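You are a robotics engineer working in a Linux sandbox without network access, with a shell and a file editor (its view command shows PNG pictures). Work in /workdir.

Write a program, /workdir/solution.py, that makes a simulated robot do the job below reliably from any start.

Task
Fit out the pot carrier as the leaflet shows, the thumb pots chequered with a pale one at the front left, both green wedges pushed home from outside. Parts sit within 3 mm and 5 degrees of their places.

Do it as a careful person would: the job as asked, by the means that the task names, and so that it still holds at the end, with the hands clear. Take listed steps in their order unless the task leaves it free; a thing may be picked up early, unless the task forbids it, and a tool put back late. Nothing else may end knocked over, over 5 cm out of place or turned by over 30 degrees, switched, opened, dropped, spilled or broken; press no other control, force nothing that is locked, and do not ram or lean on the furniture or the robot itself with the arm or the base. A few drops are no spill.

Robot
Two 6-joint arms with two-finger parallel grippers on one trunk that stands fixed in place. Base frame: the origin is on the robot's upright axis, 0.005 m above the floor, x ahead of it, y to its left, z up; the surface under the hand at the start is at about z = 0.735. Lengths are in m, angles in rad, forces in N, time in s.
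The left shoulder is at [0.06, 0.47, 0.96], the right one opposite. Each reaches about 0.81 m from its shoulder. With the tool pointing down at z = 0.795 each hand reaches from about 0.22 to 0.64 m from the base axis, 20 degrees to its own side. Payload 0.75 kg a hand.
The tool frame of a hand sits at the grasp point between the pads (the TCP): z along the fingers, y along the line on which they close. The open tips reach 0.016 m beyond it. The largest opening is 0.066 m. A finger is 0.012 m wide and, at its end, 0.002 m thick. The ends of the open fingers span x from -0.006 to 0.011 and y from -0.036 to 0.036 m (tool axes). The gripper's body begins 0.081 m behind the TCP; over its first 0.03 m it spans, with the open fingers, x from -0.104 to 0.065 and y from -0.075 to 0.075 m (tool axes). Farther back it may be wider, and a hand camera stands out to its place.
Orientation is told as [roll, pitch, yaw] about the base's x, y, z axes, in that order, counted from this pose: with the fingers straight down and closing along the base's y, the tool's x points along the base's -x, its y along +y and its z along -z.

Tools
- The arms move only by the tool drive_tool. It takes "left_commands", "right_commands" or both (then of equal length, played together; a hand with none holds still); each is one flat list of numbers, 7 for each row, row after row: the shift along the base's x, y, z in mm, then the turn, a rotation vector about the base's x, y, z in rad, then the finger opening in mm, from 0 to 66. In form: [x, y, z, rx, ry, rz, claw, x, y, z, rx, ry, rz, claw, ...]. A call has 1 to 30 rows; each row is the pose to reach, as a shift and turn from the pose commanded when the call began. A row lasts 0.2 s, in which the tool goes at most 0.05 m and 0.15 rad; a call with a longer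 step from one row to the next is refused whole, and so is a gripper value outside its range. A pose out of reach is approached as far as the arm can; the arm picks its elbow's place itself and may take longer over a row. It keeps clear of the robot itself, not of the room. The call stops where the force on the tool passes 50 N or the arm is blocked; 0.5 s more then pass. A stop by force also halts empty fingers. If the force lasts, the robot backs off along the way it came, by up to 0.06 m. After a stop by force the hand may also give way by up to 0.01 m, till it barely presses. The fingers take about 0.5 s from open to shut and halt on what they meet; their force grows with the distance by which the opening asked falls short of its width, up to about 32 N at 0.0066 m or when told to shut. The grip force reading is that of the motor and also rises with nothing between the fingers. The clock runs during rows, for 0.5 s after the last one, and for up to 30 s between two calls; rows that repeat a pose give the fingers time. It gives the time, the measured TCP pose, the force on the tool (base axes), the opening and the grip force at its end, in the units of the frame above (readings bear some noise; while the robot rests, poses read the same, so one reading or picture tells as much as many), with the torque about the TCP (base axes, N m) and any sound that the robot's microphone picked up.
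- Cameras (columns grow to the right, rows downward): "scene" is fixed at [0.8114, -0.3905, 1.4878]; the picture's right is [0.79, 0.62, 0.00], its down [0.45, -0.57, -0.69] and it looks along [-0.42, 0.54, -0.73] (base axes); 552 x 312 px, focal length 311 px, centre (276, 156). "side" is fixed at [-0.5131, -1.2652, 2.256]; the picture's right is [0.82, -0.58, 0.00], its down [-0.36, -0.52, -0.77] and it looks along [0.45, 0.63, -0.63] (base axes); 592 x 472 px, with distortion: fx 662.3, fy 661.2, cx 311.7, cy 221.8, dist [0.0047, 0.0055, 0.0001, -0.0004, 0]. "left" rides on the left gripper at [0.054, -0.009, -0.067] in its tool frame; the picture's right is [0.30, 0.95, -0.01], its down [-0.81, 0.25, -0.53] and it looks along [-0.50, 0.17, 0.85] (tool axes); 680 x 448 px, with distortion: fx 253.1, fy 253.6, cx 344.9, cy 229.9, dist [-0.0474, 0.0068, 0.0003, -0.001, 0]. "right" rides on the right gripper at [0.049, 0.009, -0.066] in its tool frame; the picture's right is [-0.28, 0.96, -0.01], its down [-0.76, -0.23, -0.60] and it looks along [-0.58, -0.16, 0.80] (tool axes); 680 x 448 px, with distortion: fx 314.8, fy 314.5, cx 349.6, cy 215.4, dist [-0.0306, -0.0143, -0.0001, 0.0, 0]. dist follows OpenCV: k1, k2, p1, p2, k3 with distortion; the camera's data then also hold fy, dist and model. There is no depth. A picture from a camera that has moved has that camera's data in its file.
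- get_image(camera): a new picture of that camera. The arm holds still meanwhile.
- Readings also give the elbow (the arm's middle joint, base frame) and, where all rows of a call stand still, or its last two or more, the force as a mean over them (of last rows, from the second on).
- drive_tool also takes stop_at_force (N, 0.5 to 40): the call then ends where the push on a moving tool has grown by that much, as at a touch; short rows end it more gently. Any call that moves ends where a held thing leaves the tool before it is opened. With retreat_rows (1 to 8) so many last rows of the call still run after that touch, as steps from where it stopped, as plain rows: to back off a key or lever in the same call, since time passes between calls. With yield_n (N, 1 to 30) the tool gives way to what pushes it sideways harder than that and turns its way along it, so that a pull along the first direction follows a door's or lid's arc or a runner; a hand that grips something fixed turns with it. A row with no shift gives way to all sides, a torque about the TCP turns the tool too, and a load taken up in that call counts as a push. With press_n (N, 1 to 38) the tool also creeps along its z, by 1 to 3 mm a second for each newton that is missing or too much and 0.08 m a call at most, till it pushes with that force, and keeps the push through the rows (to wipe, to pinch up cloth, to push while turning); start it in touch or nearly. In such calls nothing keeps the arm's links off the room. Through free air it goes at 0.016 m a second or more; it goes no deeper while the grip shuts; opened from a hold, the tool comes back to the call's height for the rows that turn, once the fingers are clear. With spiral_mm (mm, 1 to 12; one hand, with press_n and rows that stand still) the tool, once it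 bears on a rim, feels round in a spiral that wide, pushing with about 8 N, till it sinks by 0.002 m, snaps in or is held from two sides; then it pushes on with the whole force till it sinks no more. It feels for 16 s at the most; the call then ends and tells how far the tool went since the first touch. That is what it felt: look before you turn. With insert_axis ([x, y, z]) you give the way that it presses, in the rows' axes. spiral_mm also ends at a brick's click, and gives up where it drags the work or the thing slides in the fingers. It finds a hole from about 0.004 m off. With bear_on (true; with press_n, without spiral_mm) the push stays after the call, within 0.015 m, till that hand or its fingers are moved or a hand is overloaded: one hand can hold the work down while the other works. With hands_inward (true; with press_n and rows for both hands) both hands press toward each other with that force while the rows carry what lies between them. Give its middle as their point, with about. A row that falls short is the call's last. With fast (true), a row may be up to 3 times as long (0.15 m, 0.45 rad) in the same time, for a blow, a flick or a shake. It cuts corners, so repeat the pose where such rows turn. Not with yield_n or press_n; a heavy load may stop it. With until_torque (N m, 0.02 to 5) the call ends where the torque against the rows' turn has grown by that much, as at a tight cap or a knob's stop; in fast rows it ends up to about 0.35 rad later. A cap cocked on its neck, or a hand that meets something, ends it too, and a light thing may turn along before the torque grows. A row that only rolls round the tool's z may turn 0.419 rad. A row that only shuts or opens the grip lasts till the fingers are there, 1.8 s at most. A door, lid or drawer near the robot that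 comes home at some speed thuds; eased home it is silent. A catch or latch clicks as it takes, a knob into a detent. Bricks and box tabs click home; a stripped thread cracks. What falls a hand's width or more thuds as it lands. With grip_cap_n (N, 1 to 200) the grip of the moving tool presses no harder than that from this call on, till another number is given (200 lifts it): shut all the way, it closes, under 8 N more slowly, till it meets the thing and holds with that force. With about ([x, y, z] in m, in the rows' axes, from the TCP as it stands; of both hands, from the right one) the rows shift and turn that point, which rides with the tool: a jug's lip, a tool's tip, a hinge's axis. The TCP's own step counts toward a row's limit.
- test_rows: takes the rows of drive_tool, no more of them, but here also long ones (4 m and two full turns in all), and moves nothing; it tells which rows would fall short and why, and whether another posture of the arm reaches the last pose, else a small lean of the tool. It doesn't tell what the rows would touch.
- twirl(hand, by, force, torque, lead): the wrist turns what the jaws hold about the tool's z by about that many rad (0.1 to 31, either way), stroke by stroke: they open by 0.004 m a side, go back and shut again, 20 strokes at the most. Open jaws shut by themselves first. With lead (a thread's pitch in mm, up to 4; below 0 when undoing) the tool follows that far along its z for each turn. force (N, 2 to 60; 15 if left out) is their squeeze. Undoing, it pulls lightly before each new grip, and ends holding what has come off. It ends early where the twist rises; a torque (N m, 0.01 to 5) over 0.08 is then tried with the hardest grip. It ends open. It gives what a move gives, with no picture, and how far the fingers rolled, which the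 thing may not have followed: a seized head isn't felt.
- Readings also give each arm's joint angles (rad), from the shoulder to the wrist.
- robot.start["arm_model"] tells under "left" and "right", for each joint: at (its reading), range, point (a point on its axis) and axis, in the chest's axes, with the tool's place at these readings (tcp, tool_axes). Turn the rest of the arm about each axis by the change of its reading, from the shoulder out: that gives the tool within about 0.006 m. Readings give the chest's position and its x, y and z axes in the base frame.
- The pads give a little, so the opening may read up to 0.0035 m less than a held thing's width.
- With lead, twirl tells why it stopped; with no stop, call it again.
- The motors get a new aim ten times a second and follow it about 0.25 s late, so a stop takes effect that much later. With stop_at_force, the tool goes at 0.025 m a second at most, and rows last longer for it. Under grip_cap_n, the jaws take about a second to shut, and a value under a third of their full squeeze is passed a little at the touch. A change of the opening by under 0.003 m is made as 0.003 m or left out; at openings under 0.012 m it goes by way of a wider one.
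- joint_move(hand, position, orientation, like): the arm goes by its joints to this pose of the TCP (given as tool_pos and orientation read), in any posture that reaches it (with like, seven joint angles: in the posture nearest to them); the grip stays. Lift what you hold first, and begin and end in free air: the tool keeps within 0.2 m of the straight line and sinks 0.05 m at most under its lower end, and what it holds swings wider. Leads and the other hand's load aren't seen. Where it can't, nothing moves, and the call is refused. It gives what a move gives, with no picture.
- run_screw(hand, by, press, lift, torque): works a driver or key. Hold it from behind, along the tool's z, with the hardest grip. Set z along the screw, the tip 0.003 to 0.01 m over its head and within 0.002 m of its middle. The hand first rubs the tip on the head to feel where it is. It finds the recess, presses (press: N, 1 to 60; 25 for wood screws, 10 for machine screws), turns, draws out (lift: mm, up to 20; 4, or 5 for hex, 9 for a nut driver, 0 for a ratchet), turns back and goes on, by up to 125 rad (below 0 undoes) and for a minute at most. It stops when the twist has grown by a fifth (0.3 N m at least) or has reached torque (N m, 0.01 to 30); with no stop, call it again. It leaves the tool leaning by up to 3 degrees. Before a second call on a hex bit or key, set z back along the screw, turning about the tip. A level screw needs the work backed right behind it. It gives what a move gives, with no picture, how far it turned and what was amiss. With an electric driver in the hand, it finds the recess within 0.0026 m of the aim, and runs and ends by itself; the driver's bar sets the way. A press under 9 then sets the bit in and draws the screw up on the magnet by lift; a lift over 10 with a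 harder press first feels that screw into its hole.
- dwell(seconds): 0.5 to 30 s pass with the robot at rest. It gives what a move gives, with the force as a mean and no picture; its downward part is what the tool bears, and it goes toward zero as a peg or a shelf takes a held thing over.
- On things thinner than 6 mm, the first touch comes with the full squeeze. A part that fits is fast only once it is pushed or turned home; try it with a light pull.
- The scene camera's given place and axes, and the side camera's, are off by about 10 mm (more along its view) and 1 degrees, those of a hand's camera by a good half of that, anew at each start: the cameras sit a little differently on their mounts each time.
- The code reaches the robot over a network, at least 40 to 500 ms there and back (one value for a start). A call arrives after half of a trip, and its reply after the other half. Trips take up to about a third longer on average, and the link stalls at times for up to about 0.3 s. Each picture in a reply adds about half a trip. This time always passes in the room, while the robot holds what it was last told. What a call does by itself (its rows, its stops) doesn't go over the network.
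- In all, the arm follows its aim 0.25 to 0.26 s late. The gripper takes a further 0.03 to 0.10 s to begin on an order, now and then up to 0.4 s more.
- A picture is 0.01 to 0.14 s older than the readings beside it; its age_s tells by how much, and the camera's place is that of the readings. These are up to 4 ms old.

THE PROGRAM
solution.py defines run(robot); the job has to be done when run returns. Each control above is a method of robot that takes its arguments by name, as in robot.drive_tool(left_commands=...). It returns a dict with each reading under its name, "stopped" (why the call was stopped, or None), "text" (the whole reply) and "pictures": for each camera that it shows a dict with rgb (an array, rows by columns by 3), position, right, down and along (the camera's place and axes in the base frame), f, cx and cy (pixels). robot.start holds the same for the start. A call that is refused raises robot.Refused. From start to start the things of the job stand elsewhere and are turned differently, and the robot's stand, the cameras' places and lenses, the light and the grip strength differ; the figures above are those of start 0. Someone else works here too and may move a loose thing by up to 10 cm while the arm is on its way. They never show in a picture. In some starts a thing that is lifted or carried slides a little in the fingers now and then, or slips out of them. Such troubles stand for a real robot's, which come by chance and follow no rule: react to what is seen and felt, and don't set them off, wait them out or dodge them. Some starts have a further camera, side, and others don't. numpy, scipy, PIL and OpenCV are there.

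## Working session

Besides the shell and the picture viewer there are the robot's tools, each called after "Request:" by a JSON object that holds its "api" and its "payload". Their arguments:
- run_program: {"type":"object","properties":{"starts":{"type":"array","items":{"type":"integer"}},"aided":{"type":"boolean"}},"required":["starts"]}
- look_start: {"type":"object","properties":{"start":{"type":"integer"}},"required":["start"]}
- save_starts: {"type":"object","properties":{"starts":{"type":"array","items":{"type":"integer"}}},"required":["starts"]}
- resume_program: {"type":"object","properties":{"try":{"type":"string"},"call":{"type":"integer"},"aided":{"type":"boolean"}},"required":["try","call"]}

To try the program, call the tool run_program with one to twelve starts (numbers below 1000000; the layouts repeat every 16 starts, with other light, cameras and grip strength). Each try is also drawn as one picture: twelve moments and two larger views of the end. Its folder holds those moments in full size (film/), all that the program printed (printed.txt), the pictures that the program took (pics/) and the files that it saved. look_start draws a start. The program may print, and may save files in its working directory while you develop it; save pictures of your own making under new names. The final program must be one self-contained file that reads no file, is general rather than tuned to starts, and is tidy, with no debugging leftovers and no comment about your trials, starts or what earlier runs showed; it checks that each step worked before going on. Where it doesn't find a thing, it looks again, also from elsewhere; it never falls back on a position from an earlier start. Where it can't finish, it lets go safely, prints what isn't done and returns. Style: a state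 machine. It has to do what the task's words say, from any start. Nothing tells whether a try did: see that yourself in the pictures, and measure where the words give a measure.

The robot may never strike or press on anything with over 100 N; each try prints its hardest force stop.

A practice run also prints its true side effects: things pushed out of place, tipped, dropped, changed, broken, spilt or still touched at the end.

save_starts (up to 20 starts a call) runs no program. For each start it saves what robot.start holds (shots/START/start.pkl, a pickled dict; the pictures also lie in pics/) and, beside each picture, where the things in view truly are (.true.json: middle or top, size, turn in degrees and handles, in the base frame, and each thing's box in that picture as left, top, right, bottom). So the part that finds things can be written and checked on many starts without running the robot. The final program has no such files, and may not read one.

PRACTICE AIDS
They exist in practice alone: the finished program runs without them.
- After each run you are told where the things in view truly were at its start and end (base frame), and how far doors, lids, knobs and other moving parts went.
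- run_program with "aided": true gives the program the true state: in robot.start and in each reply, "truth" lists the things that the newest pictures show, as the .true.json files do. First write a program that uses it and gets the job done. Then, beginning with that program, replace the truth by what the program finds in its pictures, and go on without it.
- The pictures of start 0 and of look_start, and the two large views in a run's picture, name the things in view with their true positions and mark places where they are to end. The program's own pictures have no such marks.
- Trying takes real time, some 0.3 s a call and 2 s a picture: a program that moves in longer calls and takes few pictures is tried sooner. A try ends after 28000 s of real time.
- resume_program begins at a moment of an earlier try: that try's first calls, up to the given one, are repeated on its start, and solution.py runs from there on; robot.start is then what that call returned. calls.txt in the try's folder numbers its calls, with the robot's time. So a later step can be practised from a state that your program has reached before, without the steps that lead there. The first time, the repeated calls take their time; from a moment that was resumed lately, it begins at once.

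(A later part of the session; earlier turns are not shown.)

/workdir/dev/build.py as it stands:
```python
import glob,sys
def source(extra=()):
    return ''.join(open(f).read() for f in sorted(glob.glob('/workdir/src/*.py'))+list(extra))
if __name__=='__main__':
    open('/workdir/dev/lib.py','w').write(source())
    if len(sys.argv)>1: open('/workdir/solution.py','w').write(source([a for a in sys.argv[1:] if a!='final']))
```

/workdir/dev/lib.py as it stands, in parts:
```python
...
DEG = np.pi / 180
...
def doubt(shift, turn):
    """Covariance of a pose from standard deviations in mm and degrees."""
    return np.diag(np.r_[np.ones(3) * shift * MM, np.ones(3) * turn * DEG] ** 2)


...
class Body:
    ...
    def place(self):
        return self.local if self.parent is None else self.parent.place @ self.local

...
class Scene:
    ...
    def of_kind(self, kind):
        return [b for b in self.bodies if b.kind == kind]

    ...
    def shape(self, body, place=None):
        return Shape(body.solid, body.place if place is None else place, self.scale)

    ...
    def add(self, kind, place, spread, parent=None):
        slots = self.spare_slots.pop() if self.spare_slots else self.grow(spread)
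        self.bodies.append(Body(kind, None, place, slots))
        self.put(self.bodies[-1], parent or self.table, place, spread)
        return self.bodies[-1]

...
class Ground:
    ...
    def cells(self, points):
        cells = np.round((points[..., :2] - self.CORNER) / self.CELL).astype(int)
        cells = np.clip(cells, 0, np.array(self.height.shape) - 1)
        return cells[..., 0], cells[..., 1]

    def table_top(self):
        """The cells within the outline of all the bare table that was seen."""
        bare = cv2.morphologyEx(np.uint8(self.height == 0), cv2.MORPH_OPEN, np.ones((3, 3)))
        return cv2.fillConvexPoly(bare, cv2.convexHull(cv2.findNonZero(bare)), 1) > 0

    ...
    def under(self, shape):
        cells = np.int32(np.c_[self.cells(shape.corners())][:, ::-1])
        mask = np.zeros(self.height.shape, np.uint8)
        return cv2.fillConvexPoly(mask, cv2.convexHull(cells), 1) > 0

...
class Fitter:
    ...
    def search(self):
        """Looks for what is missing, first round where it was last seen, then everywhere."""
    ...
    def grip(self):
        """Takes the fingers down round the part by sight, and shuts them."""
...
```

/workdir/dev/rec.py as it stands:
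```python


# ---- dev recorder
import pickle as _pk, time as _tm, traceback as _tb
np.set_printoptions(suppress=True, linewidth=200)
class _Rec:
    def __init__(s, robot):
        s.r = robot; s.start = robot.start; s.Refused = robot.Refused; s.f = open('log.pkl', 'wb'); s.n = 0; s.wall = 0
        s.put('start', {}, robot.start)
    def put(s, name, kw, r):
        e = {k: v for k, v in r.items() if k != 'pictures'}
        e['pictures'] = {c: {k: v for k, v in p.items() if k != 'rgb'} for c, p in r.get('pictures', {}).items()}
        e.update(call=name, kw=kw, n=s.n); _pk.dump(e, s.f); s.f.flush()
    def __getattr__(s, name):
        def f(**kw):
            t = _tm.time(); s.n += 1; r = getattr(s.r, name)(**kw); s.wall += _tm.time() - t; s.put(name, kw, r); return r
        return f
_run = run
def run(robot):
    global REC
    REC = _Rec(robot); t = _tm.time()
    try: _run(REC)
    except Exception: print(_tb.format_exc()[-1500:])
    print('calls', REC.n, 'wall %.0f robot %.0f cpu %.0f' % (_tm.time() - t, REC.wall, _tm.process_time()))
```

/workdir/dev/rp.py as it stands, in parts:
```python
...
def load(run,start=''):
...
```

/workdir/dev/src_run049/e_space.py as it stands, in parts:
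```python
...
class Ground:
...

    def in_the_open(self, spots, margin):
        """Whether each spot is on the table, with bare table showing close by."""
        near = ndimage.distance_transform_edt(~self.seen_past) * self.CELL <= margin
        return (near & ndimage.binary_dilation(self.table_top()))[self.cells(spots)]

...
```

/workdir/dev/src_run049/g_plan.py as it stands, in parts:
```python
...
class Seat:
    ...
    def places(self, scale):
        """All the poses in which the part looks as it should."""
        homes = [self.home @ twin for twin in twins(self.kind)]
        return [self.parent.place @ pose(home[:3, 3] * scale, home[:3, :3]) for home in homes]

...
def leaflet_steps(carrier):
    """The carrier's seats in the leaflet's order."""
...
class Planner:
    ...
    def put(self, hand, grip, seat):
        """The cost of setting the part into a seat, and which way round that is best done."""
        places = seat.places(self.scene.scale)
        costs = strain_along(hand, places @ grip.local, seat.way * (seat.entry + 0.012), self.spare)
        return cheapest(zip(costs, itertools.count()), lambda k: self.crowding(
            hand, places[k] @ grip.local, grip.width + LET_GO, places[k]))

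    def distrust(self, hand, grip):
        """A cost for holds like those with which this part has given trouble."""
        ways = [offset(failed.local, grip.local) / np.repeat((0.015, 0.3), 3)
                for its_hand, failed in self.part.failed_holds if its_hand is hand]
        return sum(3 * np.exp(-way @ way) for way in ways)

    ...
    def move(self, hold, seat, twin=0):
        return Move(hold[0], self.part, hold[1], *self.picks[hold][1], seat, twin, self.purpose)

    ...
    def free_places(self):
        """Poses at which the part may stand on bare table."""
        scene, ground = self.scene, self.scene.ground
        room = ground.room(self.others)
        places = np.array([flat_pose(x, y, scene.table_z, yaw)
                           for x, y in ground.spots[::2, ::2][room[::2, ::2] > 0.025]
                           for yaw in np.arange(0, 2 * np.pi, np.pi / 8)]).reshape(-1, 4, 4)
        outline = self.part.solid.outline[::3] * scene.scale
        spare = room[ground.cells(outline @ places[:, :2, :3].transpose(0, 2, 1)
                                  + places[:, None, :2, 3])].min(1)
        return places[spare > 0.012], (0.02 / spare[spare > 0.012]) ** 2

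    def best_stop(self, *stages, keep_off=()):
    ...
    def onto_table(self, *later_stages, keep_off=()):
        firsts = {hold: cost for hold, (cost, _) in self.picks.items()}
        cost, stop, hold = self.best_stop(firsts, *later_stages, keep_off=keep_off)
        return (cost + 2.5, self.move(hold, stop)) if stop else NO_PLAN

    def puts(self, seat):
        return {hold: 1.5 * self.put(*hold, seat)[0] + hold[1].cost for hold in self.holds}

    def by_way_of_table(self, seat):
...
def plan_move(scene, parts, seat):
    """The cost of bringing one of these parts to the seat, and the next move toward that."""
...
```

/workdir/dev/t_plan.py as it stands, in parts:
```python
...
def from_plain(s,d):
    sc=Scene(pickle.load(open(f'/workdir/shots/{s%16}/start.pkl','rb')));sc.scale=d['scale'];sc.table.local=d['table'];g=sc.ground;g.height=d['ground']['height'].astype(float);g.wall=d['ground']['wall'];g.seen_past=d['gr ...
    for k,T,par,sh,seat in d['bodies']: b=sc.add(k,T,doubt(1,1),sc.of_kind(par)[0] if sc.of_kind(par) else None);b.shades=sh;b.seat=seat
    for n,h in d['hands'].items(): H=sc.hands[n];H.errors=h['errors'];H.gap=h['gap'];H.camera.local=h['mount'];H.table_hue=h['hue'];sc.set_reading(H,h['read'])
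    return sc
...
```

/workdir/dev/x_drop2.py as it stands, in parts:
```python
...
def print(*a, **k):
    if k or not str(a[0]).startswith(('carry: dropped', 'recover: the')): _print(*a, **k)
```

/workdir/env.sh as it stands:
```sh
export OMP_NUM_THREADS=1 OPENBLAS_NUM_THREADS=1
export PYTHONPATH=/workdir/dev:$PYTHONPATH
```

```bash
cd /workdir && . ./env.sh && cat dev/t_plan.py | head -40; grep -h "PICK.*-> table" runs/030_start*/trace.txt runs/039_start*/trace.txt runs/026_start*/trace.txt | wc -l; grep -h "PICK" runs/030_start*/trace.txt runs/039_start*/trace.txt runs/026_start*/trace.txt | wc -l; grep -c "PICK.*-> table" runs/030_start*/trace.txt runs/039_start*/trace.txt runs/026_start*/trace.txt | tr '\n' ' '; grep "PICK" runs/032_start139/trace.txt | head -30
```

```text
from tr import *
import os
Body.failed_holds=[]
def from_plain(s,d):
    sc=Scene(pickle.load(open(f'/workdir/shots/{s%16}/start.pkl','rb')));sc.scale=d['scale'];sc.table.local=d['table'];g=sc.ground;g.height=d['ground']['height'].astype(float);g.wall=d['ground']['wall'];g.seen_past=d['ground']['seen_past']
    for k,T,par,sh,seat in d['bodies']: b=sc.add(k,T,doubt(1,1),sc.of_kind(par)[0] if sc.of_kind(par) else None);b.shades=sh;b.seat=seat
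    for n,h in d['hands'].items(): H=sc.hands[n];H.errors=h['errors'];H.gap=h['gap'];H.camera.local=h['mount'];H.table_hue=h['hue'];sc.set_reading(H,h['read'])
    return sc
def scene_for(s):
    if os.path.exists(f'/workdir/scenes/plain{s}.pkl'): return from_plain(s,pickle.load(open(f'/workdir/scenes/plain{s}.pkl','rb')))
    sc=Scene(pickle.load(open(f'/workdir/shots/{s}/start.pkl','rb')))
    if os.path.exists(f'/workdir/scenes/scene{s}.pkl'):
        H=sc.hands;sc=pickle.load(open(f'/workdir/scenes/scene{s}.pkl','rb'));sc.trunk=Shape(TRUNK,pose((0,0,.96)));sc.ground.find_wall()
        for n in H: sc.hands[n].chain=H[n].chain
        for b in sc.bodies: sc.ground.account_for(sc.shape(b),.02*(b.kind in SLATS))
        return sc
    TL,sc.scale=truth(s);sc.table.local[2,3]=[t for t in TL if t[0]=='carrier'][0][1][2,3]
    for k,T,n in TL:
        if T[2,3]<sc.table_z+.002: T[2,3]=sc.table_z
        sc.add(k,T,doubt(1,1)).shades=[float(n[0]=='p')]
    g=sc.ground;g.wall[3]=-.64;g.height[(g.spots[...,0]>.2)&(g.spots[...,1]<.64)&(g.spots[...,1]>-.3)]=0
    return sc
if __name__=='__main__':
  for s in map(int,sys.argv[1:]):
    sc=scene_for(s);C=sc.of_kind('carrier')[0];t=time.time();o='';sh=[np.median(b.shades) for b in sc.of_kind('pot')];mid=(max(sh)+min(sh))/2
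    for seat in leaflet_steps(C):
        parts=[b for b in sc.of_kind(seat.kind) if b.parent is not C and (seat.pale is None or seat.pale==(np.median(b.shades)>mid))]
        o+=' '+seat.kind[:2]+':'
        if not parts: parts=[sc.add(seat.kind,flat_pose(.26,.3,sc.table_z,0),doubt(1,1))];o+='?'
        for k in range(5):
            c,m=plan_move(sc,parts,seat)
            if m is None: o+='NONE(%d)'%len(Planner(sc,parts[0]).picks);sc.put(parts[0],C,seat.places(sc.scale)[0],doubt(1,1));break
            o+='%s%s%.0f/%.0f%s'%('' if m.part in parts else '*',m.hand.name[0].upper(),c,np.arccos(-m.grip.local[2,2])/DEG*(np.sign(m.grip.local[0,2]) if seat.kind=='wedge' else 1),'s%.0f'%abs(m.slack/DEG) if m.slack else '')
            if m.part.kind in SLATS and m.part.place[1,3]<.41: sc.ground.account_for(sc.shape(m.part),0)
            if m.seat.kind=='carrier': o+=str(((m.seat.places(sc.scale)[0]-C.place)[:2,3]*100).round())
            sc.put(C if m.seat.kind=='carrier' else m.part,m.seat.parent,m.seat.places(sc.scale)[m.twin],doubt(1,1))
            if m.seat is seat: break
            o+='>'
    print('#',s,'%.0fs'%(time.time()-t),o.replace('po:',''),flush=True)
162
592
runs/030_start116/trace.txt:8 runs/030_start117/trace.txt:8 runs/030_start118/trace.txt:10 runs/030_start119/trace.txt:5 runs/030_start120/trace.txt:8 runs/030_start121/trace.txt:8 runs/030_start122/trace.txt:7 runs/030_start125/trace.txt:5 runs/039_start144/trace.txt:5 runs/039_start146/trace.txt:6 runs/039_start148/trace.txt:8 runs/039_start149/trace.txt:8 runs/039_start150/trace.txt:10 runs/039_start153/trace.txt:7 runs/039_start157/trace.txt:4 runs/039_start159/trace.txt:7 runs/026_start105/trace.txt:8 runs/026_start106/trace.txt:7 runs/026_start109/trace.txt:6 runs/026_start111/trace.txt:7 runs/026_start112/trace.txt:5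 runs/026_start113/trace.txt:10 runs/026_start114/trace.txt:1 runs/026_start115/trace.txt:4 22 PICK long divider -> long divider left at [0.413 0.455 0.751] x -42 tilt 0 slack 0 open 34 cpu 20
44 PICK long divider -> table left at [0.403 0.406 0.761] x 31 tilt 50 slack 0 open 0 cpu 34
62 PICK long divider -> long divider left at [0.4   0.411 0.76 ] x 84 tilt 90 slack 0 open 56 cpu 49
132 PICK long divider -> long divider left at [0.641 0.601 0.748] x -20 tilt 10 slack 0 open 34 cpu 57
173 PICK middle short divider -> middle short divider left at [0.408 0.5   0.752] x 26 tilt 10 slack 0 open 34 cpu 64
196 PICK middle short divider -> table left at [0.396 0.497 0.768] x -15 tilt 90 slack 0 open 0 cpu 73
214 PICK middle short divider -> middle short divider left at [0.389 0.501 0.768] x -22 tilt 90 slack 0 open 56 cpu 88
257 PICK middle short divider -> middle short divider left at [0.576 0.326 0.748] x 26 tilt 0 slack 0 open 34 cpu 99
303 PICK left short divider -> left short divider left at [0.332 0.619 0.748] x -26 tilt 20 slack 0 open 34 cpu 109
326 PICK left short divider -> left short divider left at [0.34  0.039 0.749] x 26 tilt 20 slack 0 open 19 cpu 124
385 PICK sign -> sign left at [0.241 0.503 0.752] x 0 tilt 0 slack 7 open 30 cpu 129
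410 PICK sign -> table left at [0.276 0.595 0.758] x 7 tilt 80 slack 0 open 0 cpu 134
428 PICK sign -> sign left at [0.276 0.588 0.754] x 12 tilt 90 slack 0 open 66 cpu 141
538 PICK pale pot 1 at the front -> pale pot 1 at the front left at [0.471 0.059 0.748] x 0 tilt 20 slack 0 open 66 cpu 155
594 PICK pale pot 1 at the front -> table left at [0.478 0.261 0.748] x -134 tilt 0 slack 0 open 46 cpu 208
611 PICK pale pot 1 at the front -> pale pot 1 at the front left at [0.573 0.057 0.763] x 3 tilt 110 slack 0 open 61 cpu 210
668 PICK pale pot 1 at the front -> table right at [ 0.466 -0.03   0.748] x 0 tilt 10 slack 0 open 59 cpu 216
691 PICK pale pot 1 at the front -> pale pot 1 at the front left at [0.495 0.018 0.763] x 3 tilt 110 slack 0 open 61 cpu 218
736 PICK pale pot 1 at the front -> pale pot 1 at the front left at [0.321 0.021 0.748] x 0 tilt 20 slack 0 open 66 cpu 224
743 PICK pale pot 1 at the front -> pale pot 1 at the front left at [ 0.3   -0.119  0.749] x 0 tilt 20 slack 0 open 66 cpu 228
768 PICK pale pot 2 at the back -> pale pot 2 at the back left at [0.321 0.021 0.748] x 0 tilt 10 slack 0 open 66 cpu 232
771 PICK pale pot 2 at the back -> pale pot 2 at the back left at [0.284 0.024 0.748] x 0 tilt 10 slack 0 open 66 cpu 235
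792 PICK pale pot 2 at the back -> pale pot 2 at the back left at [ 0.281 -0.025  0.748] x 0 tilt 0 slack 0 open 66 cpu 241
```

```bash
cd /workdir && . ./env.sh && cat > dev/t_edge.py <<'E'
from t_plan import *
import re,cv2
ims=[]
for f in sorted(glob.glob('/workdir/runs/030_start*')+glob.glob('/workdir/runs/039_start*'))[::2]:
    s=int(f.split('start')[1]);d=pickle.load(open(sorted(glob.glob(f+'/scene*.pkl'))[10],'rb'));sc=from_plain(s,d);g=sc.ground
    top=g.table_top();im=np.zeros(top.shape+(3,),np.uint8);im[top]=(90,90,90);im[(g.height==0)]=(200,140,60)
    for b in sc.bodies: im[g.under(sc.shape(b))]=(60,140,220)
    im=cv2.resize(im,None,fx=3,fy=3,interpolation=0)
    e=ndimage.distance_transform_edt(top)*g.CELL
    L=[l for l in open(f+'/trace.txt') if 'PICK' in l];o=[]
    for a,b in zip(L,L[1:]):
        p=np.array(re.search(r'\[(.*?)\]',b).group(1).split(),float);c=g.cells(p)
        if '-> table' in a: cv2.circle(im,(int(c[1]*3),int(c[0]*3)),4,(0,0,255),-1);o.append('%.2f'%e[c])
    print(s,' '.join(o),'| pots',' '.join('%.2f'%e[g.cells(b.place[:3,3])] for b in sc.of_kind('pot') if b.parent is sc.table),'edge x',g.spots[...,0][top[:,55:70].any(1)][0,0])
    ims.append(im[::-1,::-1])
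cv2.imwrite('/workdir/v/a.png',np.vstack([np.hstack(ims[i:i+3]) for i in (0,3)]))
E
cd dev && python3 t_edge.py
```

```text
116 0.07 0.07 0.07 0.34 0.05 0.06 0.09 0.11 | pots 0.09 0.17 0.34 0.34 0.18 0.25 edge x 0.28
118 0.22 0.18 0.16 0.16 0.18 0.18 0.04 0.06 0.24 | pots 0.15 0.17 0.08 0.25 0.08 0.22 0.35 0.33 edge x 0.29
120 0.22 0.08 0.08 0.08 0.08 0.08 0.12 0.10 | pots 0.07 0.19 0.26 0.08 0.18 0.28 0.35 edge x 0.21
122 0.13 0.15 0.15 0.17 0.15 0.09 0.10 | pots 0.23 0.06 0.29 0.11 0.31 0.19 edge x 0.21
144 0.09 0.11 0.07 0.07 0.13 | pots 0.09 0.25 0.33 0.17 0.34 edge x 0.24
148 0.07 0.07 0.07 0.34 0.05 0.07 0.09 0.11 | pots 0.10 0.17 0.18 0.34 0.25 0.34 edge x 0.28
150 0.24 0.24 0.16 0.16 0.16 0.18 0.18 0.26 0.05 | pots 0.16 0.15 0.22 0.08 0.25 0.35 0.34 edge x 0.29
157 0.20 0.20 0.12 0.18 | pots 0.11 0.20 0.10 0.34 0.32 edge x 0.19
```

View /workdir/v/a.png

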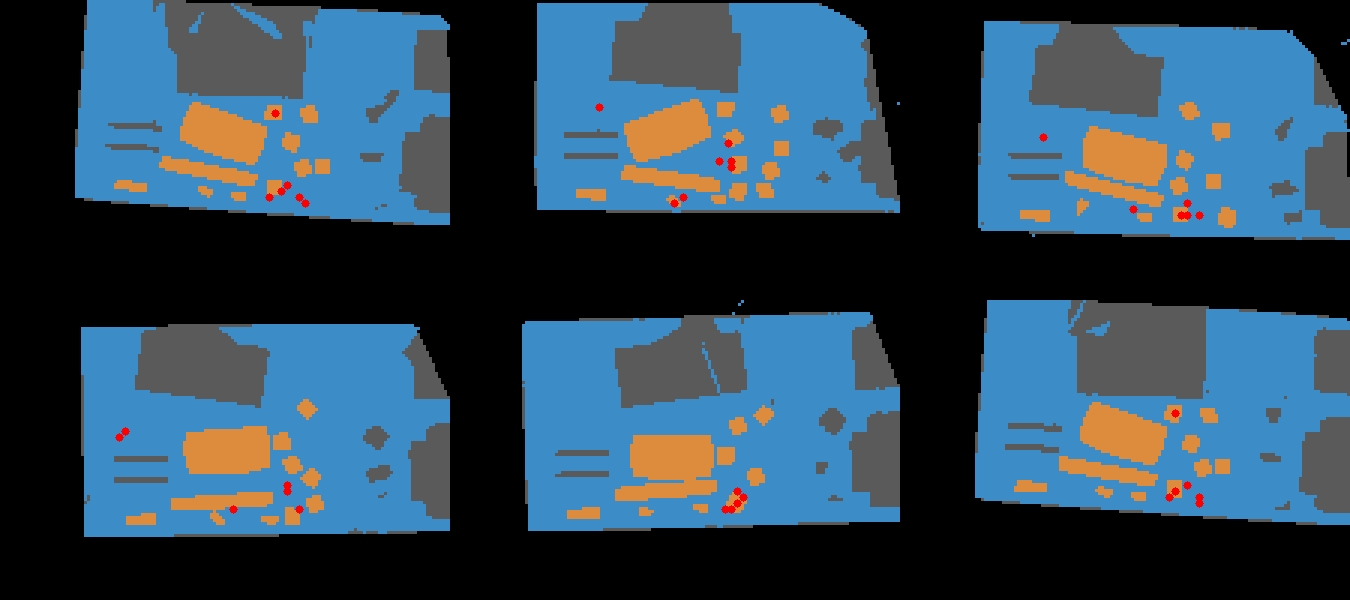

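```bash
cd /workdir && . ./env.sh && cat > dev/t_stops.py <<'E'
from t_plan import *
fs=sorted(glob.glob('/workdir/runs/030_start*')+glob.glob('/workdir/runs/039_start*')+glob.glob('/workdir/runs/026_start*'));seen=set();E=[];TI=[]
for f in fs:
    s=int(f.split('start')[1])
    if s%16 in seen: continue
    seen.add(s%16)
    for p in sorted(glob.glob(f+'/scene*.pkl')):
        d=pickle.load(open(p,'rb'))
        if 'sign' in d['done']: break
    sc=from_plain(s,d);g=sc.ground;e=ndimage.distance_transform_edt(g.table_top())*g.CELL
    C=sc.of_kind('carrier')[0];o='';sh=[np.median(b.shades) for b in sc.of_kind('pot')];mid=(max(sh)+min(sh))/2
    for seat in leaflet_steps(C)[5:]:
        parts=[b for b in sc.of_kind(seat.kind) if b.parent is not C and (seat.pale is None or seat.pale==(np.median(b.shades)>mid))]
        if not parts: o+=' ?';continue
        o+=' '
        for k in range(5):
            c,m=plan_move(sc,parts,seat)
            if m is None: o+='NONE';sc.put(parts[0],C,seat.places(sc.scale)[0],doubt(1,1));break
            T=m.seat.places(sc.scale)[m.twin];tilt=np.arccos(-m.grip.local[2,2])/DEG
            o+='%s%s%.0f/%.0f'%('' if m.part in parts else '*',m.hand.name[0].upper(),c,tilt);TI.append(tilt)
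            sc.put(m.part,m.seat.parent,T,doubt(1,1))
            if m.seat is seat: break
            E.append(e[g.cells(T[:3,3])]);o+='>(%.0f)'%(100*E[-1])
    print(s%16,o,flush=True)
print(len(E),np.percentile(E,(10,25,50,75)),np.mean(np.array(E)<.095),np.mean(TI))
E
cd dev && (timeout 560 python3 t_stops.py > /tmp/stops0.txt 2>&1 &) ; sleep 20; cd /workdir && python3 - <<'E'
import re
p='src/g_plan.py';s=open(p).read()
s=s.replace('''        """Poses at which the part may stand on bare table."""
        scene, ground = self.scene, self.scene.ground
        room = ground.room(self.others)
''','''        """Poses at which the part may stand on bare table; those near its edge cost more."""
        scene, ground = self.scene, self.scene.ground
        room, to_edge = ground.room(self.others), ground.to_edge()
''')
s=s.replace('''        return places[spare > 0.012], (0.02 / spare[spare > 0.012]) ** 2
''','''        places, spare = places[spare > 0.012], spare[spare > 0.012]
        return places, (0.02 / spare) ** 2 + (0.13 / to_edge[ground.cells(places[:, :3, 3])]) ** 2
''')
s=s.replace("return (cost + 2.5, self.move(hold, stop))","return (cost + 2, self.move(hold, stop))")
s=s.replace('''        return {hold: 1.5 * self.put(*hold, seat)[0] + hold[1].cost for hold in self.holds}
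''','''        return {hold: 1.5 * self.put(*hold, seat)[0] + hold[1].cost + self.distrust(*hold)
                for hold in self.holds}
''')
open(p,'w').write(s)
p='src/e_space.py';s=open(p).read()
s=s.replace('''    def in_the_open(self''','''    def to_edge(self):
        return ndimage.distance_transform_edt(self.table_top()) * self.CELL

    def in_the_open(self''')
open(p,'w').write(s)
E
python3 dev/build.py && cd dev && timeout 530 python3 t_stops.py > /tmp/stops1.txt 2>&1; cat /tmp/stops0.txt /tmp/stops1.txt
```

```text
9  L2/20 R4/0>(8)L1/20 R5/30>(8)L1/30 *L10/0>(24)R6/20>(8)L2/20 L5/20 L5/30 R7/10>(10)L4/20 R20/55>(10)L4/20 L9/0 L2/10 L7/0>(9)R3/40
10  L4/20 R4/0>(15)L0/20 R4/10>(15)L0/20 R8/30>(15)L3/30 L4/20 L7/40 L6/30 R5/40 L0/20 L2/0 L6/0>(10)R3/40
13  L3/10 L1/20 R4/10>(20)L0/20 R4/20>(20)L0/20 L4/20 L7/30 R4/20>(12)L1/0 R8/40>(20)L4/20 L4/10 L2/10 L5/20
15  L1/20 R3/0>(7)L0/10 R4/20>(12)L1/20 R5/30>(11)L1/20 L5/20 R6/0>(8)L3/0 R6/10>(8)L3/0 R6/40 L1/0 L2/0 L6/30
0  L1/20 L5/20 L5/30 R4/0>(9)L1/20 R7/0>(10)L4/20 R4/30>(7)L1/0 R6/20>(7)L2/0 R7/30>(10)L4/20 L4/0 L2/10 L6/30
1  R5/20>(6)L1/20 L7/30 R8/30>(18)L1/30 *L29/0>(22)R24/50>(7)L3/20 L5/20 L4/10 R6/0>(7)L3/10 R8/40>(16)L4/30 L7/10 L2/0 L9/40>(19)R4/40
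2  L2/20 L2/20 L4/20 R4/20>(25)L1/20 L4/20 L1/0 L3/10 L4/20 L0/0 L2/0 L3/10
3  L0/20 L1/10 R3/0>(8)L0/0 R4/20>(8)L0/20 L3/20 L4/10 L5/20 R6/0>(22)L4/20 L0/0 L4/20 L2/10
4  R4/0>(7)L1/20 R5/20>(7)L1/20 R5/20>(7)L1/20 *R20/40>(24)R14/50>(5)L3/20 L5/20 R5/0>(6)L2/0 R6/0>(8)L3/10 R7/20>(11)L4/20 L11/20 L2/0 L6/30
5  L1/20 L4/30 R3/0>(8)L0/20 R6/20>(8)L2/20 R7/0>(8)L4/20 R4/0>(5)L1/0 R6/20>(8)L3/20 ? L5/10 L2/0 L6/0>(9)R3/40
6  L4/30 R4/20>(18)L1/20 R4/10>(16)L0/30 R10/10>(16)L6/30 L7/20 L6/40 R8/20>(18)L5/30 R14/60>(18)L6/40 L1/20 L2/0 *L16/0>(25)L8/10>(8)R4/40
7  L3/20 R4/20>(5)L0/0 R5/20>(5)L1/20 R6/20>(5)L1/20 L5/20 L3/0 L4/10 R8/50>(14)L4/20 L6/10 L2/10 L6/30
8  L0/20 L2/20 R3/0>(8)L0/10 R4/20>(8)L1/20 R7/0>(8)L4/20 L3/10 R5/10>(8)L2/0 R9/30>(12)L4/20 L4/10 L2/0 L6/0>(9)R2/30
67 [0.06729822 0.07807887 0.08944272 0.15262087] 0.5373134328358209 17.248803827751196
9  L2/20 R6/0>(10)L1/20 R7/40>(10)L1/20 *L12/0>(24)R8/20>(10)L3/20 L5/20 L5/30 R8/10>(16)L4/20 R20/55>(16)L4/20 L9/0 L2/10 L8/0>(11)R3/40
10  L4/20 R4/0>(15)L0/20 R4/10>(19)L0/20 R9/30>(15)L3/30 L4/20 L7/40 L6/30 R5/40 L0/20 L2/0 L7/0>(15)R3/40
13  L3/10 L1/20 R4/20>(22)L0/20 R4/20>(20)L0/20 L4/20 L7/30 R5/20>(16)L1/0 R8/40>(20)L4/20 L4/10 L2/10 L5/20
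15  L1/20 R4/0>(12)L0/10 R5/20>(12)L1/20 R6/30>(13)L1/20 L5/20 R7/10>(12)L3/0 R7/10>(12)L3/10 R6/40 L1/0 L2/0 L6/30
0  L1/20 L5/20 L5/30 R4/0>(13)L1/20 R7/0>(15)L4/20 R6/30>(11)L2/0 R7/20>(15)L3/20 R8/30>(15)L4/20 L4/0 L2/10 L6/30
1  R8/20>(7)L1/20 L7/30 R8/30>(19)L1/30 *L32/0>(22)R27/50>(7)L3/20 L5/20 L4/10 R7/10>(14)L4/20 R8/40>(17)L4/30 L7/10 L2/0 L9/40>(19)R4/40
2  L2/20 L2/20 L4/20 R4/20>(25)L1/20 L4/20 L1/0 L3/10 L4/20 L0/0 L2/0 L3/10
3  L0/20 L1/10 R5/0>(10)L0/10 R5/20>(25)L2/20 L3/20 L4/10 L5/20 R6/0>(22)L4/20 L0/0 L4/20 L2/10
4  R6/0>(9)L1/20 R5/20>(18)L2/20 R6/20>(18)L2/20 *R21/40>(24)R16/50>(16)L3/20 L5/20 R7/0>(10)L2/0 R7/10>(12)L3/10 R8/20>(15)L4/20 L11/20 L2/0 L6/30
5  L1/20 L4/30 R4/0>(12)L0/20 R7/20>(18)L3/20 R8/0>(12)L4/20 R7/0>(8)L1/0 R8/20>(12)L3/20 ? L5/10 L2/0 L7/0>(11)R3/40
6  L4/30 R4/20>(18)L1/20 R4/10>(16)L0/30 R10/10>(16)L6/30 L7/20 L6/40 R8/20>(18)L5/30 R14/60>(20)L6/40 L1/20 L2/0 *L17/0>(25)L9/40>(14)R3/40
7  L3/20 R7/0>(18)L3/20 R5/10>(16)L2/30 R7/20>(18)L3/20 L5/20 L3/0 L4/10 R9/50>(16)L4/20 L6/10 L2/10 L6/30
```

```bash
cd /workdir && . ./env.sh && python3 dev/build.py dev/hooks.py dev/rec.py && python3 -c "import ast;ast.parse(open('solution.py').read())"; pkill -f t_stops
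```

```text
(no output)
```

Request:
{"api": "run_program", "payload": {"starts": [248,251,163,164,165,167], "aided": true}}

```text
start 248: the program ran to its end; ended at 1598 s after 997 calls; force stops 0; side effects: none; picture: runs/051_start248/film.png
truly, at the start (base frame, m): pot carrier middle [0.469, 0.16, 0.818], turned -103.0 degrees; long divider middle [0.439, 0.377, 0.761], turned -1.0 degrees; black sign middle [0.275, 0.448, 0.773], turned -91.0 degrees; short divider middle [0.297, 0.511, 0.757], turned -79.0 degrees; short divider middle [0.58, 0.536, 0.757], turned 153.0 degrees; short divider middle [0.559, 0.46, 0.757], turned 91.0 degrees; pale thumb pot middle [0.311, -0.073, 0.776], turned 138.0 degrees; dark thumb pot middle [0.627, -0.067, 0.776], turned -65.0 degrees; dark thumb pot middle [0.378, -0.031, 0.776], turned -77.0 degrees; pale thumb pot middle [0.46, -0.138, 0.776], turned 109.0 degrees; pale thumb pot middle [0.461, -0.049, 0.776], turned -115.0 degrees; dark thumb pot middle [0.394, -0.147, 0.776], turned -89.0 degrees; dark thumb pot middle [0.558, -0.171, 0.776], turned 4.0 degrees; pale thumb pot middle [0.274, -0.139, 0.776], turned -104.0 degrees; carrier handle middle [0.364, 0.185, 0.748], turned -104.0 degrees; locking wedge middle [0.303, 0.295, 0.747], turned 153.0 degrees
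truly, at the end (base frame, m): pot carrier middle [0.473, 0.155, 0.818], turned -101.0 degrees; long divider middle [0.477, 0.153, 0.765], turned -101.0 degrees; black sign middle [0.411, 0.167, 0.777], turned 79.0 degrees; short divider middle [0.489, 0.213, 0.765], turned 169.0 degrees; short divider middle [0.465, 0.094, 0.765], turned -11.0 degrees; short divider middle [0.477, 0.153, 0.765], turned -11.0 degrees; pale thumb pot middle [0.466, 0.247, 0.783], turned -101.0 degrees; dark thumb pot middle [0.431, 0.072, 0.783], turned -101.0 degrees; dark thumb pot middle [0.453, 0.189, 0.783], turned -102.0 degrees; pale thumb pot middle [0.442, 0.13, 0.783], turned -101.0 degrees; pale thumb pot middle [0.489, 0.058, 0.783], turned 79.0 degrees; dark thumb pot middle [0.525, 0.236, 0.783], turned 79.0 degrees; dark thumb pot middle [0.501, 0.118, 0.783], turned -102.0 degrees; pale thumb pot middle [0.513, 0.177, 0.783], turned 80.0 degrees; carrier handle middle [0.477, 0.154, 0.87], turned 79.0 degrees; locking wedge middle [0.452, 0.026, 0.88], turned 79.0 degrees
carry: the left arm was stopped on its way
recover: the short divider is not in the fingers
enter: the sign has slid in the fingers
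enter: the sign has slid in the fingers
The pot carrier is fitted out.
calls 997 wall 1948 robot 1753 cpu 180

start 251: the program ran to its end; ended at 1255 s after 739 calls; force stops 0; side effects: none; picture: runs/051_start251/film.png
truly, at the start (base frame, m): pot carrier middle [0.474, 0.259, 0.828], turned -79.0 degrees; long divider middle [0.416, 0.452, 0.768], turned 6.0 degrees; black sign middle [0.245, 0.502, 0.781], turned -84.0 degrees; short divider middle [0.411, 0.497, 0.768], turned 6.0 degrees; short divider middle [0.578, 0.322, 0.764], turned 104.0 degrees; short divider middle [0.336, 0.616, 0.764], turned -4.0 degrees; pale thumb pot middle [0.544, 0.064, 0.784], turned -27.0 degrees; dark thumb pot middle [0.574, -0.083, 0.784], turned -61.0 degrees; dark thumb pot middle [0.304, -0.049, 0.784], turned -99.0 degrees; pale thumb pot middle [0.424, -0.129, 0.784], turned 177.0 degrees; pale thumb pot middle [0.471, 0.058, 0.784], turned -67.0 degrees; dark thumb pot middle [0.289, 0.102, 0.784], turned -88.0 degrees; dark thumb pot middle [0.39, -0.006, 0.784], turned -63.0 degrees; pale thumb pot middle [0.465, -0.032, 0.784], turned 68.0 degrees; carrier handle middle [0.352, 0.249, 0.755], turned -87.0 degrees; locking wedge middle [0.288, 0.216, 0.754], turned -165.0 degrees
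truly, at the end (base frame, m): pot carrier middle [0.476, 0.257, 0.828], turned -80.0 degrees; long divider middle [0.481, 0.258, 0.772], turned -79.0 degrees; black sign middle [0.412, 0.245, 0.785], turned -79.0 degrees; short divider middle [0.481, 0.258, 0.772], turned 10.0 degrees; short divider middle [0.492, 0.197, 0.772], turned -170.0 degrees; short divider middle [0.47, 0.319, 0.772], turned 10.0 degrees; pale thumb pot middle [0.529, 0.171, 0.792], turned -79.0 degrees; dark thumb pot middle [0.468, 0.16, 0.792], turned -80.0 degrees; dark thumb pot middle [0.494, 0.355, 0.792], turned 100.0 degrees; pale thumb pot middle [0.506, 0.294, 0.792], turned -80.0 degrees; pale thumb pot middle [0.434, 0.344, 0.792], turned -79.0 degrees; dark thumb pot middle [0.445, 0.282, 0.792], turned -80.0 degrees; dark thumb pot middle [0.518, 0.234, 0.792], turned -79.0 degrees; pale thumb pot middle [0.458, 0.222, 0.792], turned 100.0 degrees; carrier handle middle [0.48, 0.258, 0.88], turned -80.0 degrees; locking wedge middle [0.505, 0.126, 0.891], turned 101.0 degrees
grip: the pot has moved
approach: the pot is no longer where it was
The pot carrier is fitted out.
calls 739 wall 1544 robot 1402 cpu 143

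start 163: the program ran to its end; ended at 1444 s after 789 calls; force stops 0; side effects: none; picture: runs/051_start163/film.png
truly, at the start (base frame, m): pot carrier middle [0.5, 0.206, 0.815], turned 77.0 degrees; long divider middle [0.456, 0.4, 0.756], turned -7.0 degrees; black sign middle [0.3, 0.487, 0.769], turned -97.0 degrees; short divider middle [0.461, 0.445, 0.756], turned -7.0 degrees; short divider middle [0.532, 0.526, 0.752], turned -95.0 degrees; short divider middle [0.348, 0.59, 0.752], turned 60.0 degrees; pale thumb pot middle [0.278, -0.003, 0.771], turned -102.0 degrees; dark thumb pot middle [0.242, -0.129, 0.771], turned -70.0 degrees; dark thumb pot middle [0.354, -0.117, 0.771], turned 132.0 degrees; pale thumb pot middle [0.52, -0.094, 0.771], turned -116.0 degrees; pale thumb pot middle [0.416, 0.02, 0.771], turned -85.0 degrees; dark thumb pot middle [0.438, -0.108, 0.771], turned -112.0 degrees; dark thumb pot middle [0.354, -0.018, 0.771], turned -102.0 degrees; pale thumb pot middle [0.515, -0.178, 0.771], turned -109.0 degrees; carrier handle middle [0.356, 0.206, 0.743], turned -107.0 degrees; locking wedge middle [0.289, 0.331, 0.741], turned -84.0 degrees
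truly, at the end (base frame, m): pot carrier middle [0.499, 0.204, 0.815], turned 77.0 degrees; long divider middle [0.494, 0.204, 0.76], turned -103.0 degrees; black sign middle [0.563, 0.189, 0.773], turned 78.0 degrees; short divider middle [0.481, 0.144, 0.76], turned 167.0 degrees; short divider middle [0.494, 0.204, 0.76], turned -13.0 degrees; short divider middle [0.508, 0.264, 0.76], turned 167.0 degrees; pale thumb pot middle [0.504, 0.107, 0.779], turned -103.0 degrees; dark thumb pot middle [0.518, 0.168, 0.779], turned -103.0 degrees; dark thumb pot middle [0.472, 0.241, 0.779], turned -103.0 degrees; pale thumb pot middle [0.486, 0.302, 0.779], turned 77.0 degrees; pale thumb pot middle [0.458, 0.18, 0.779], turned -103.0 degrees; dark thumb pot middle [0.546, 0.288, 0.779], turned -103.0 degrees; dark thumb pot middle [0.445, 0.122, 0.779], turned -103.0 degrees; pale thumb pot middle [0.532, 0.228, 0.779], turned 77.0 degrees; carrier handle middle [0.494, 0.204, 0.867], turned -103.0 degrees; locking wedge middle [0.465, 0.074, 0.878], turned 77.0 degrees
grip: the pot has moved
approach: the pot is no longer where it was
The pot carrier is fitted out.
calls 789 wall 1663 robot 1500 cpu 143

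start 164: the program ran to its end; ended at 2139 s after 1137 calls; force stops 0; side effects: none; picture: runs/051_start164/film.png
truly, at the start (base frame, m): pot carrier middle [0.551, 0.155, 0.814], turned -109.0 degrees; long divider middle [0.582, 0.557, 0.754], turned 178.0 degrees; black sign middle [0.372, 0.46, 0.77], turned -94.0 degrees; short divider middle [0.53, 0.319, 0.754], turned -156.0 degrees; short divider middle [0.622, 0.376, 0.756], turned -3.0 degrees; short divider middle [0.429, 0.521, 0.754], turned 129.0 degrees; pale thumb pot middle [0.612, -0.134, 0.772], turned -80.0 degrees; dark thumb pot middle [0.444, -0.182, 0.772], turned -90.0 degrees; dark thumb pot middle [0.521, -0.076, 0.772], turned -106.0 degrees; pale thumb pot middle [0.461, -0.022, 0.772], turned -70.0 degrees; pale thumb pot middle [0.517, -0.155, 0.772], turned -108.0 degrees; dark thumb pot middle [0.369, -0.021, 0.772], turned -93.0 degrees; dark thumb pot middle [0.438, -0.112, 0.772], turned -77.0 degrees; pale thumb pot middle [0.62, -0.016, 0.772], turned -99.0 degrees; carrier handle middle [0.423, 0.201, 0.745], turned -100.0 degrees; locking wedge middle [0.359, 0.216, 0.744], turned 68.0 degrees
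truly, at the end (base frame, m): pot carrier middle [0.537, 0.173, 0.814], turned -106.0 degrees; long divider middle [0.542, 0.172, 0.762], turned 74.0 degrees; black sign middle [0.478, 0.19, 0.774], turned 74.0 degrees; short divider middle [0.542, 0.172, 0.762], turned 164.0 degrees; short divider middle [0.526, 0.115, 0.762], turned -16.0 degrees; short divider middle [0.558, 0.229, 0.762], turned -16.0 degrees; pale thumb pot middle [0.506, 0.151, 0.78], turned -106.0 degrees; dark thumb pot middle [0.562, 0.134, 0.78], turned -105.0 degrees; dark thumb pot middle [0.49, 0.094, 0.78], turned 75.0 degrees; pale thumb pot middle [0.577, 0.191, 0.78], turned -106.0 degrees; pale thumb pot middle [0.538, 0.266, 0.78], turned 74.0 degrees; dark thumb pot middle [0.594, 0.25, 0.78], turned 75.0 degrees; dark thumb pot middle [0.522, 0.209, 0.78], turned -105.0 degrees; pale thumb pot middle [0.544, 0.079, 0.78], turned 74.0 degrees; carrier handle middle [0.542, 0.173, 0.865], turned -106.0 degrees; locking wedge middle [0.507, 0.049, 0.875], turned 74.0 degrees
grip: the pot has moved
The pot carrier is fitted out.
calls 1137 wall 2499 robot 2250 cpu 232

start 165: the program ran to its end; ended at 1305 s after 820 calls; force stops 0; side effects: none; picture: runs/051_start165/film.png
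truly, at the start (base frame, m): pot carrier middle [0.515, 0.149, 0.824], turned -98.0 degrees; long divider middle [0.512, 0.335, 0.765], turned -6.0 degrees; black sign middle [0.355, 0.418, 0.778], turned -96.0 degrees; short divider middle [0.609, 0.156, 0.761], turned -98.0 degrees; short divider middle [0.698, 0.359, 0.761], turned -115.0 degrees; short divider middle [0.546, 0.512, 0.761], turned 166.0 degrees; pale thumb pot middle [0.324, -0.107, 0.78], turned -98.0 degrees; dark thumb pot middle [0.572, -0.104, 0.78], turned -74.0 degrees; dark thumb pot middle [0.388, -0.175, 0.78], turned 62.0 degrees; pale thumb pot middle [0.401, -0.092, 0.78], turned -103.0 degrees; pale thumb pot middle [0.498, -0.059, 0.78], turned -127.0 degrees; dark thumb pot middle [0.504, -0.19, 0.78], turned -83.0 degrees; dark thumb pot middle [0.581, -0.208, 0.78], turned -123.0 degrees; pale thumb pot middle [0.398, -0.268, 0.78], turned -107.0 degrees; carrier handle middle [0.403, 0.132, 0.752], turned -95.0 degrees; locking wedge middle [0.319, 0.183, 0.75], turned -106.0 degrees
truly, at the end (base frame, m): pot carrier middle [0.505, 0.153, 0.824], turned -90.0 degrees; long divider middle [0.51, 0.153, 0.769], turned -91.0 degrees; black sign middle [0.439, 0.153, 0.782], turned -90.0 degrees; short divider middle [0.509, 0.091, 0.769], turned 0.0 degrees; short divider middle [0.511, 0.214, 0.769], turned 180.0 degrees; short divider middle [0.51, 0.152, 0.769], turned 180.0 degrees; pale thumb pot middle [0.48, 0.245, 0.788], turned 90.0 degrees; dark thumb pot middle [0.479, 0.06, 0.788], turned 90.0 degrees; dark thumb pot middle [0.541, 0.244, 0.788], turned -91.0 degrees; pale thumb pot middle [0.539, 0.183, 0.788], turned -90.0 degrees; pale thumb pot middle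 [0.539, 0.058, 0.788], turned -91.0 degrees; dark thumb pot middle [0.478, 0.184, 0.788], turned -90.0 degrees; dark thumb pot middle [0.54, 0.12, 0.788], turned -91.0 degrees; pale thumb pot middle [0.48, 0.121, 0.788], turned 90.0 degrees; carrier handle middle [0.51, 0.154, 0.877], turned 90.0 degrees; locking wedge middle [0.509, 0.018, 0.887], turned 90.0 degrees
grip: the pot has moved
The pot carrier is fitted out.
calls 820 wall 1649 robot 1450 cpu 182

start 167: the program ran to its end; ended at 1353 s after 866 calls; force stops 0; side effects: none; picture: runs/051_start167/film.png
truly, at the start (base frame, m): pot carrier middle [0.48, 0.163, 0.818], turned -91.0 degrees; long divider middle [0.49, 0.371, 0.764], turned -4.0 degrees; black sign middle [0.33, 0.449, 0.775], turned -94.0 degrees; short divider middle [0.411, 0.469, 0.76], turned 93.0 degrees; short divider middle [0.357, 0.508, 0.76], turned -72.0 degrees; short divider middle [0.61, 0.336, 0.76], turned 15.0 degrees; pale thumb pot middle [0.526, -0.174, 0.777], turned -100.0 degrees; dark thumb pot middle [0.376, -0.027, 0.777], turned -72.0 degrees; dark thumb pot middle [0.308, -0.04, 0.777], turned -89.0 degrees; pale thumb pot middle [0.451, -0.021, 0.777], turned -5.0 degrees; pale thumb pot middle [0.448, -0.133, 0.777], turned -120.0 degrees; dark thumb pot middle [0.513, -0.003, 0.777], turned -82.0 degrees; dark thumb pot middle [0.313, -0.106, 0.777], turned 127.0 degrees; pale thumb pot middle [0.548, -0.08, 0.777], turned -118.0 degrees; carrier handle middle [0.381, 0.173, 0.751], turned -93.0 degrees; locking wedge middle [0.323, 0.165, 0.75], turned -93.0 degrees
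truly, at the end (base frame, m): pot carrier middle [0.485, 0.151, 0.818], turned -90.0 degrees; long divider middle [0.49, 0.151, 0.767], turned -90.0 degrees; black sign middle [0.424, 0.151, 0.779], turned -90.0 degrees; short divider middle [0.49, 0.208, 0.767], turned 180.0 degrees; short divider middle [0.49, 0.093, 0.767], turned 180.0 degrees; short divider middle [0.489, 0.151, 0.767], turned 0.0 degrees; pale thumb pot middle [0.462, 0.123, 0.785], turned 90.0 degrees; dark thumb pot middle [0.518, 0.122, 0.785], turned -91.0 degrees; dark thumb pot middle [0.462, 0.18, 0.785], turned 89.0 degrees; pale thumb pot middle [0.462, 0.237, 0.785], turned 89.0 degrees; pale thumb pot middle [0.518, 0.18, 0.785], turned -90.0 degrees; dark thumb pot middle [0.462, 0.066, 0.785], turned -90.0 degrees; dark thumb pot middle [0.519, 0.236, 0.785], turned -90.0 degrees; pale thumb pot middle [0.517, 0.064, 0.785], turned 89.0 degrees; carrier handle middle [0.49, 0.151, 0.867], turned -90.0 degrees; locking wedge middle [0.491, 0.276, 0.877], turned -90.0 degrees
The pot carrier is fitted out.
calls 866 wall 1676 robot 1509 cpu 148
```

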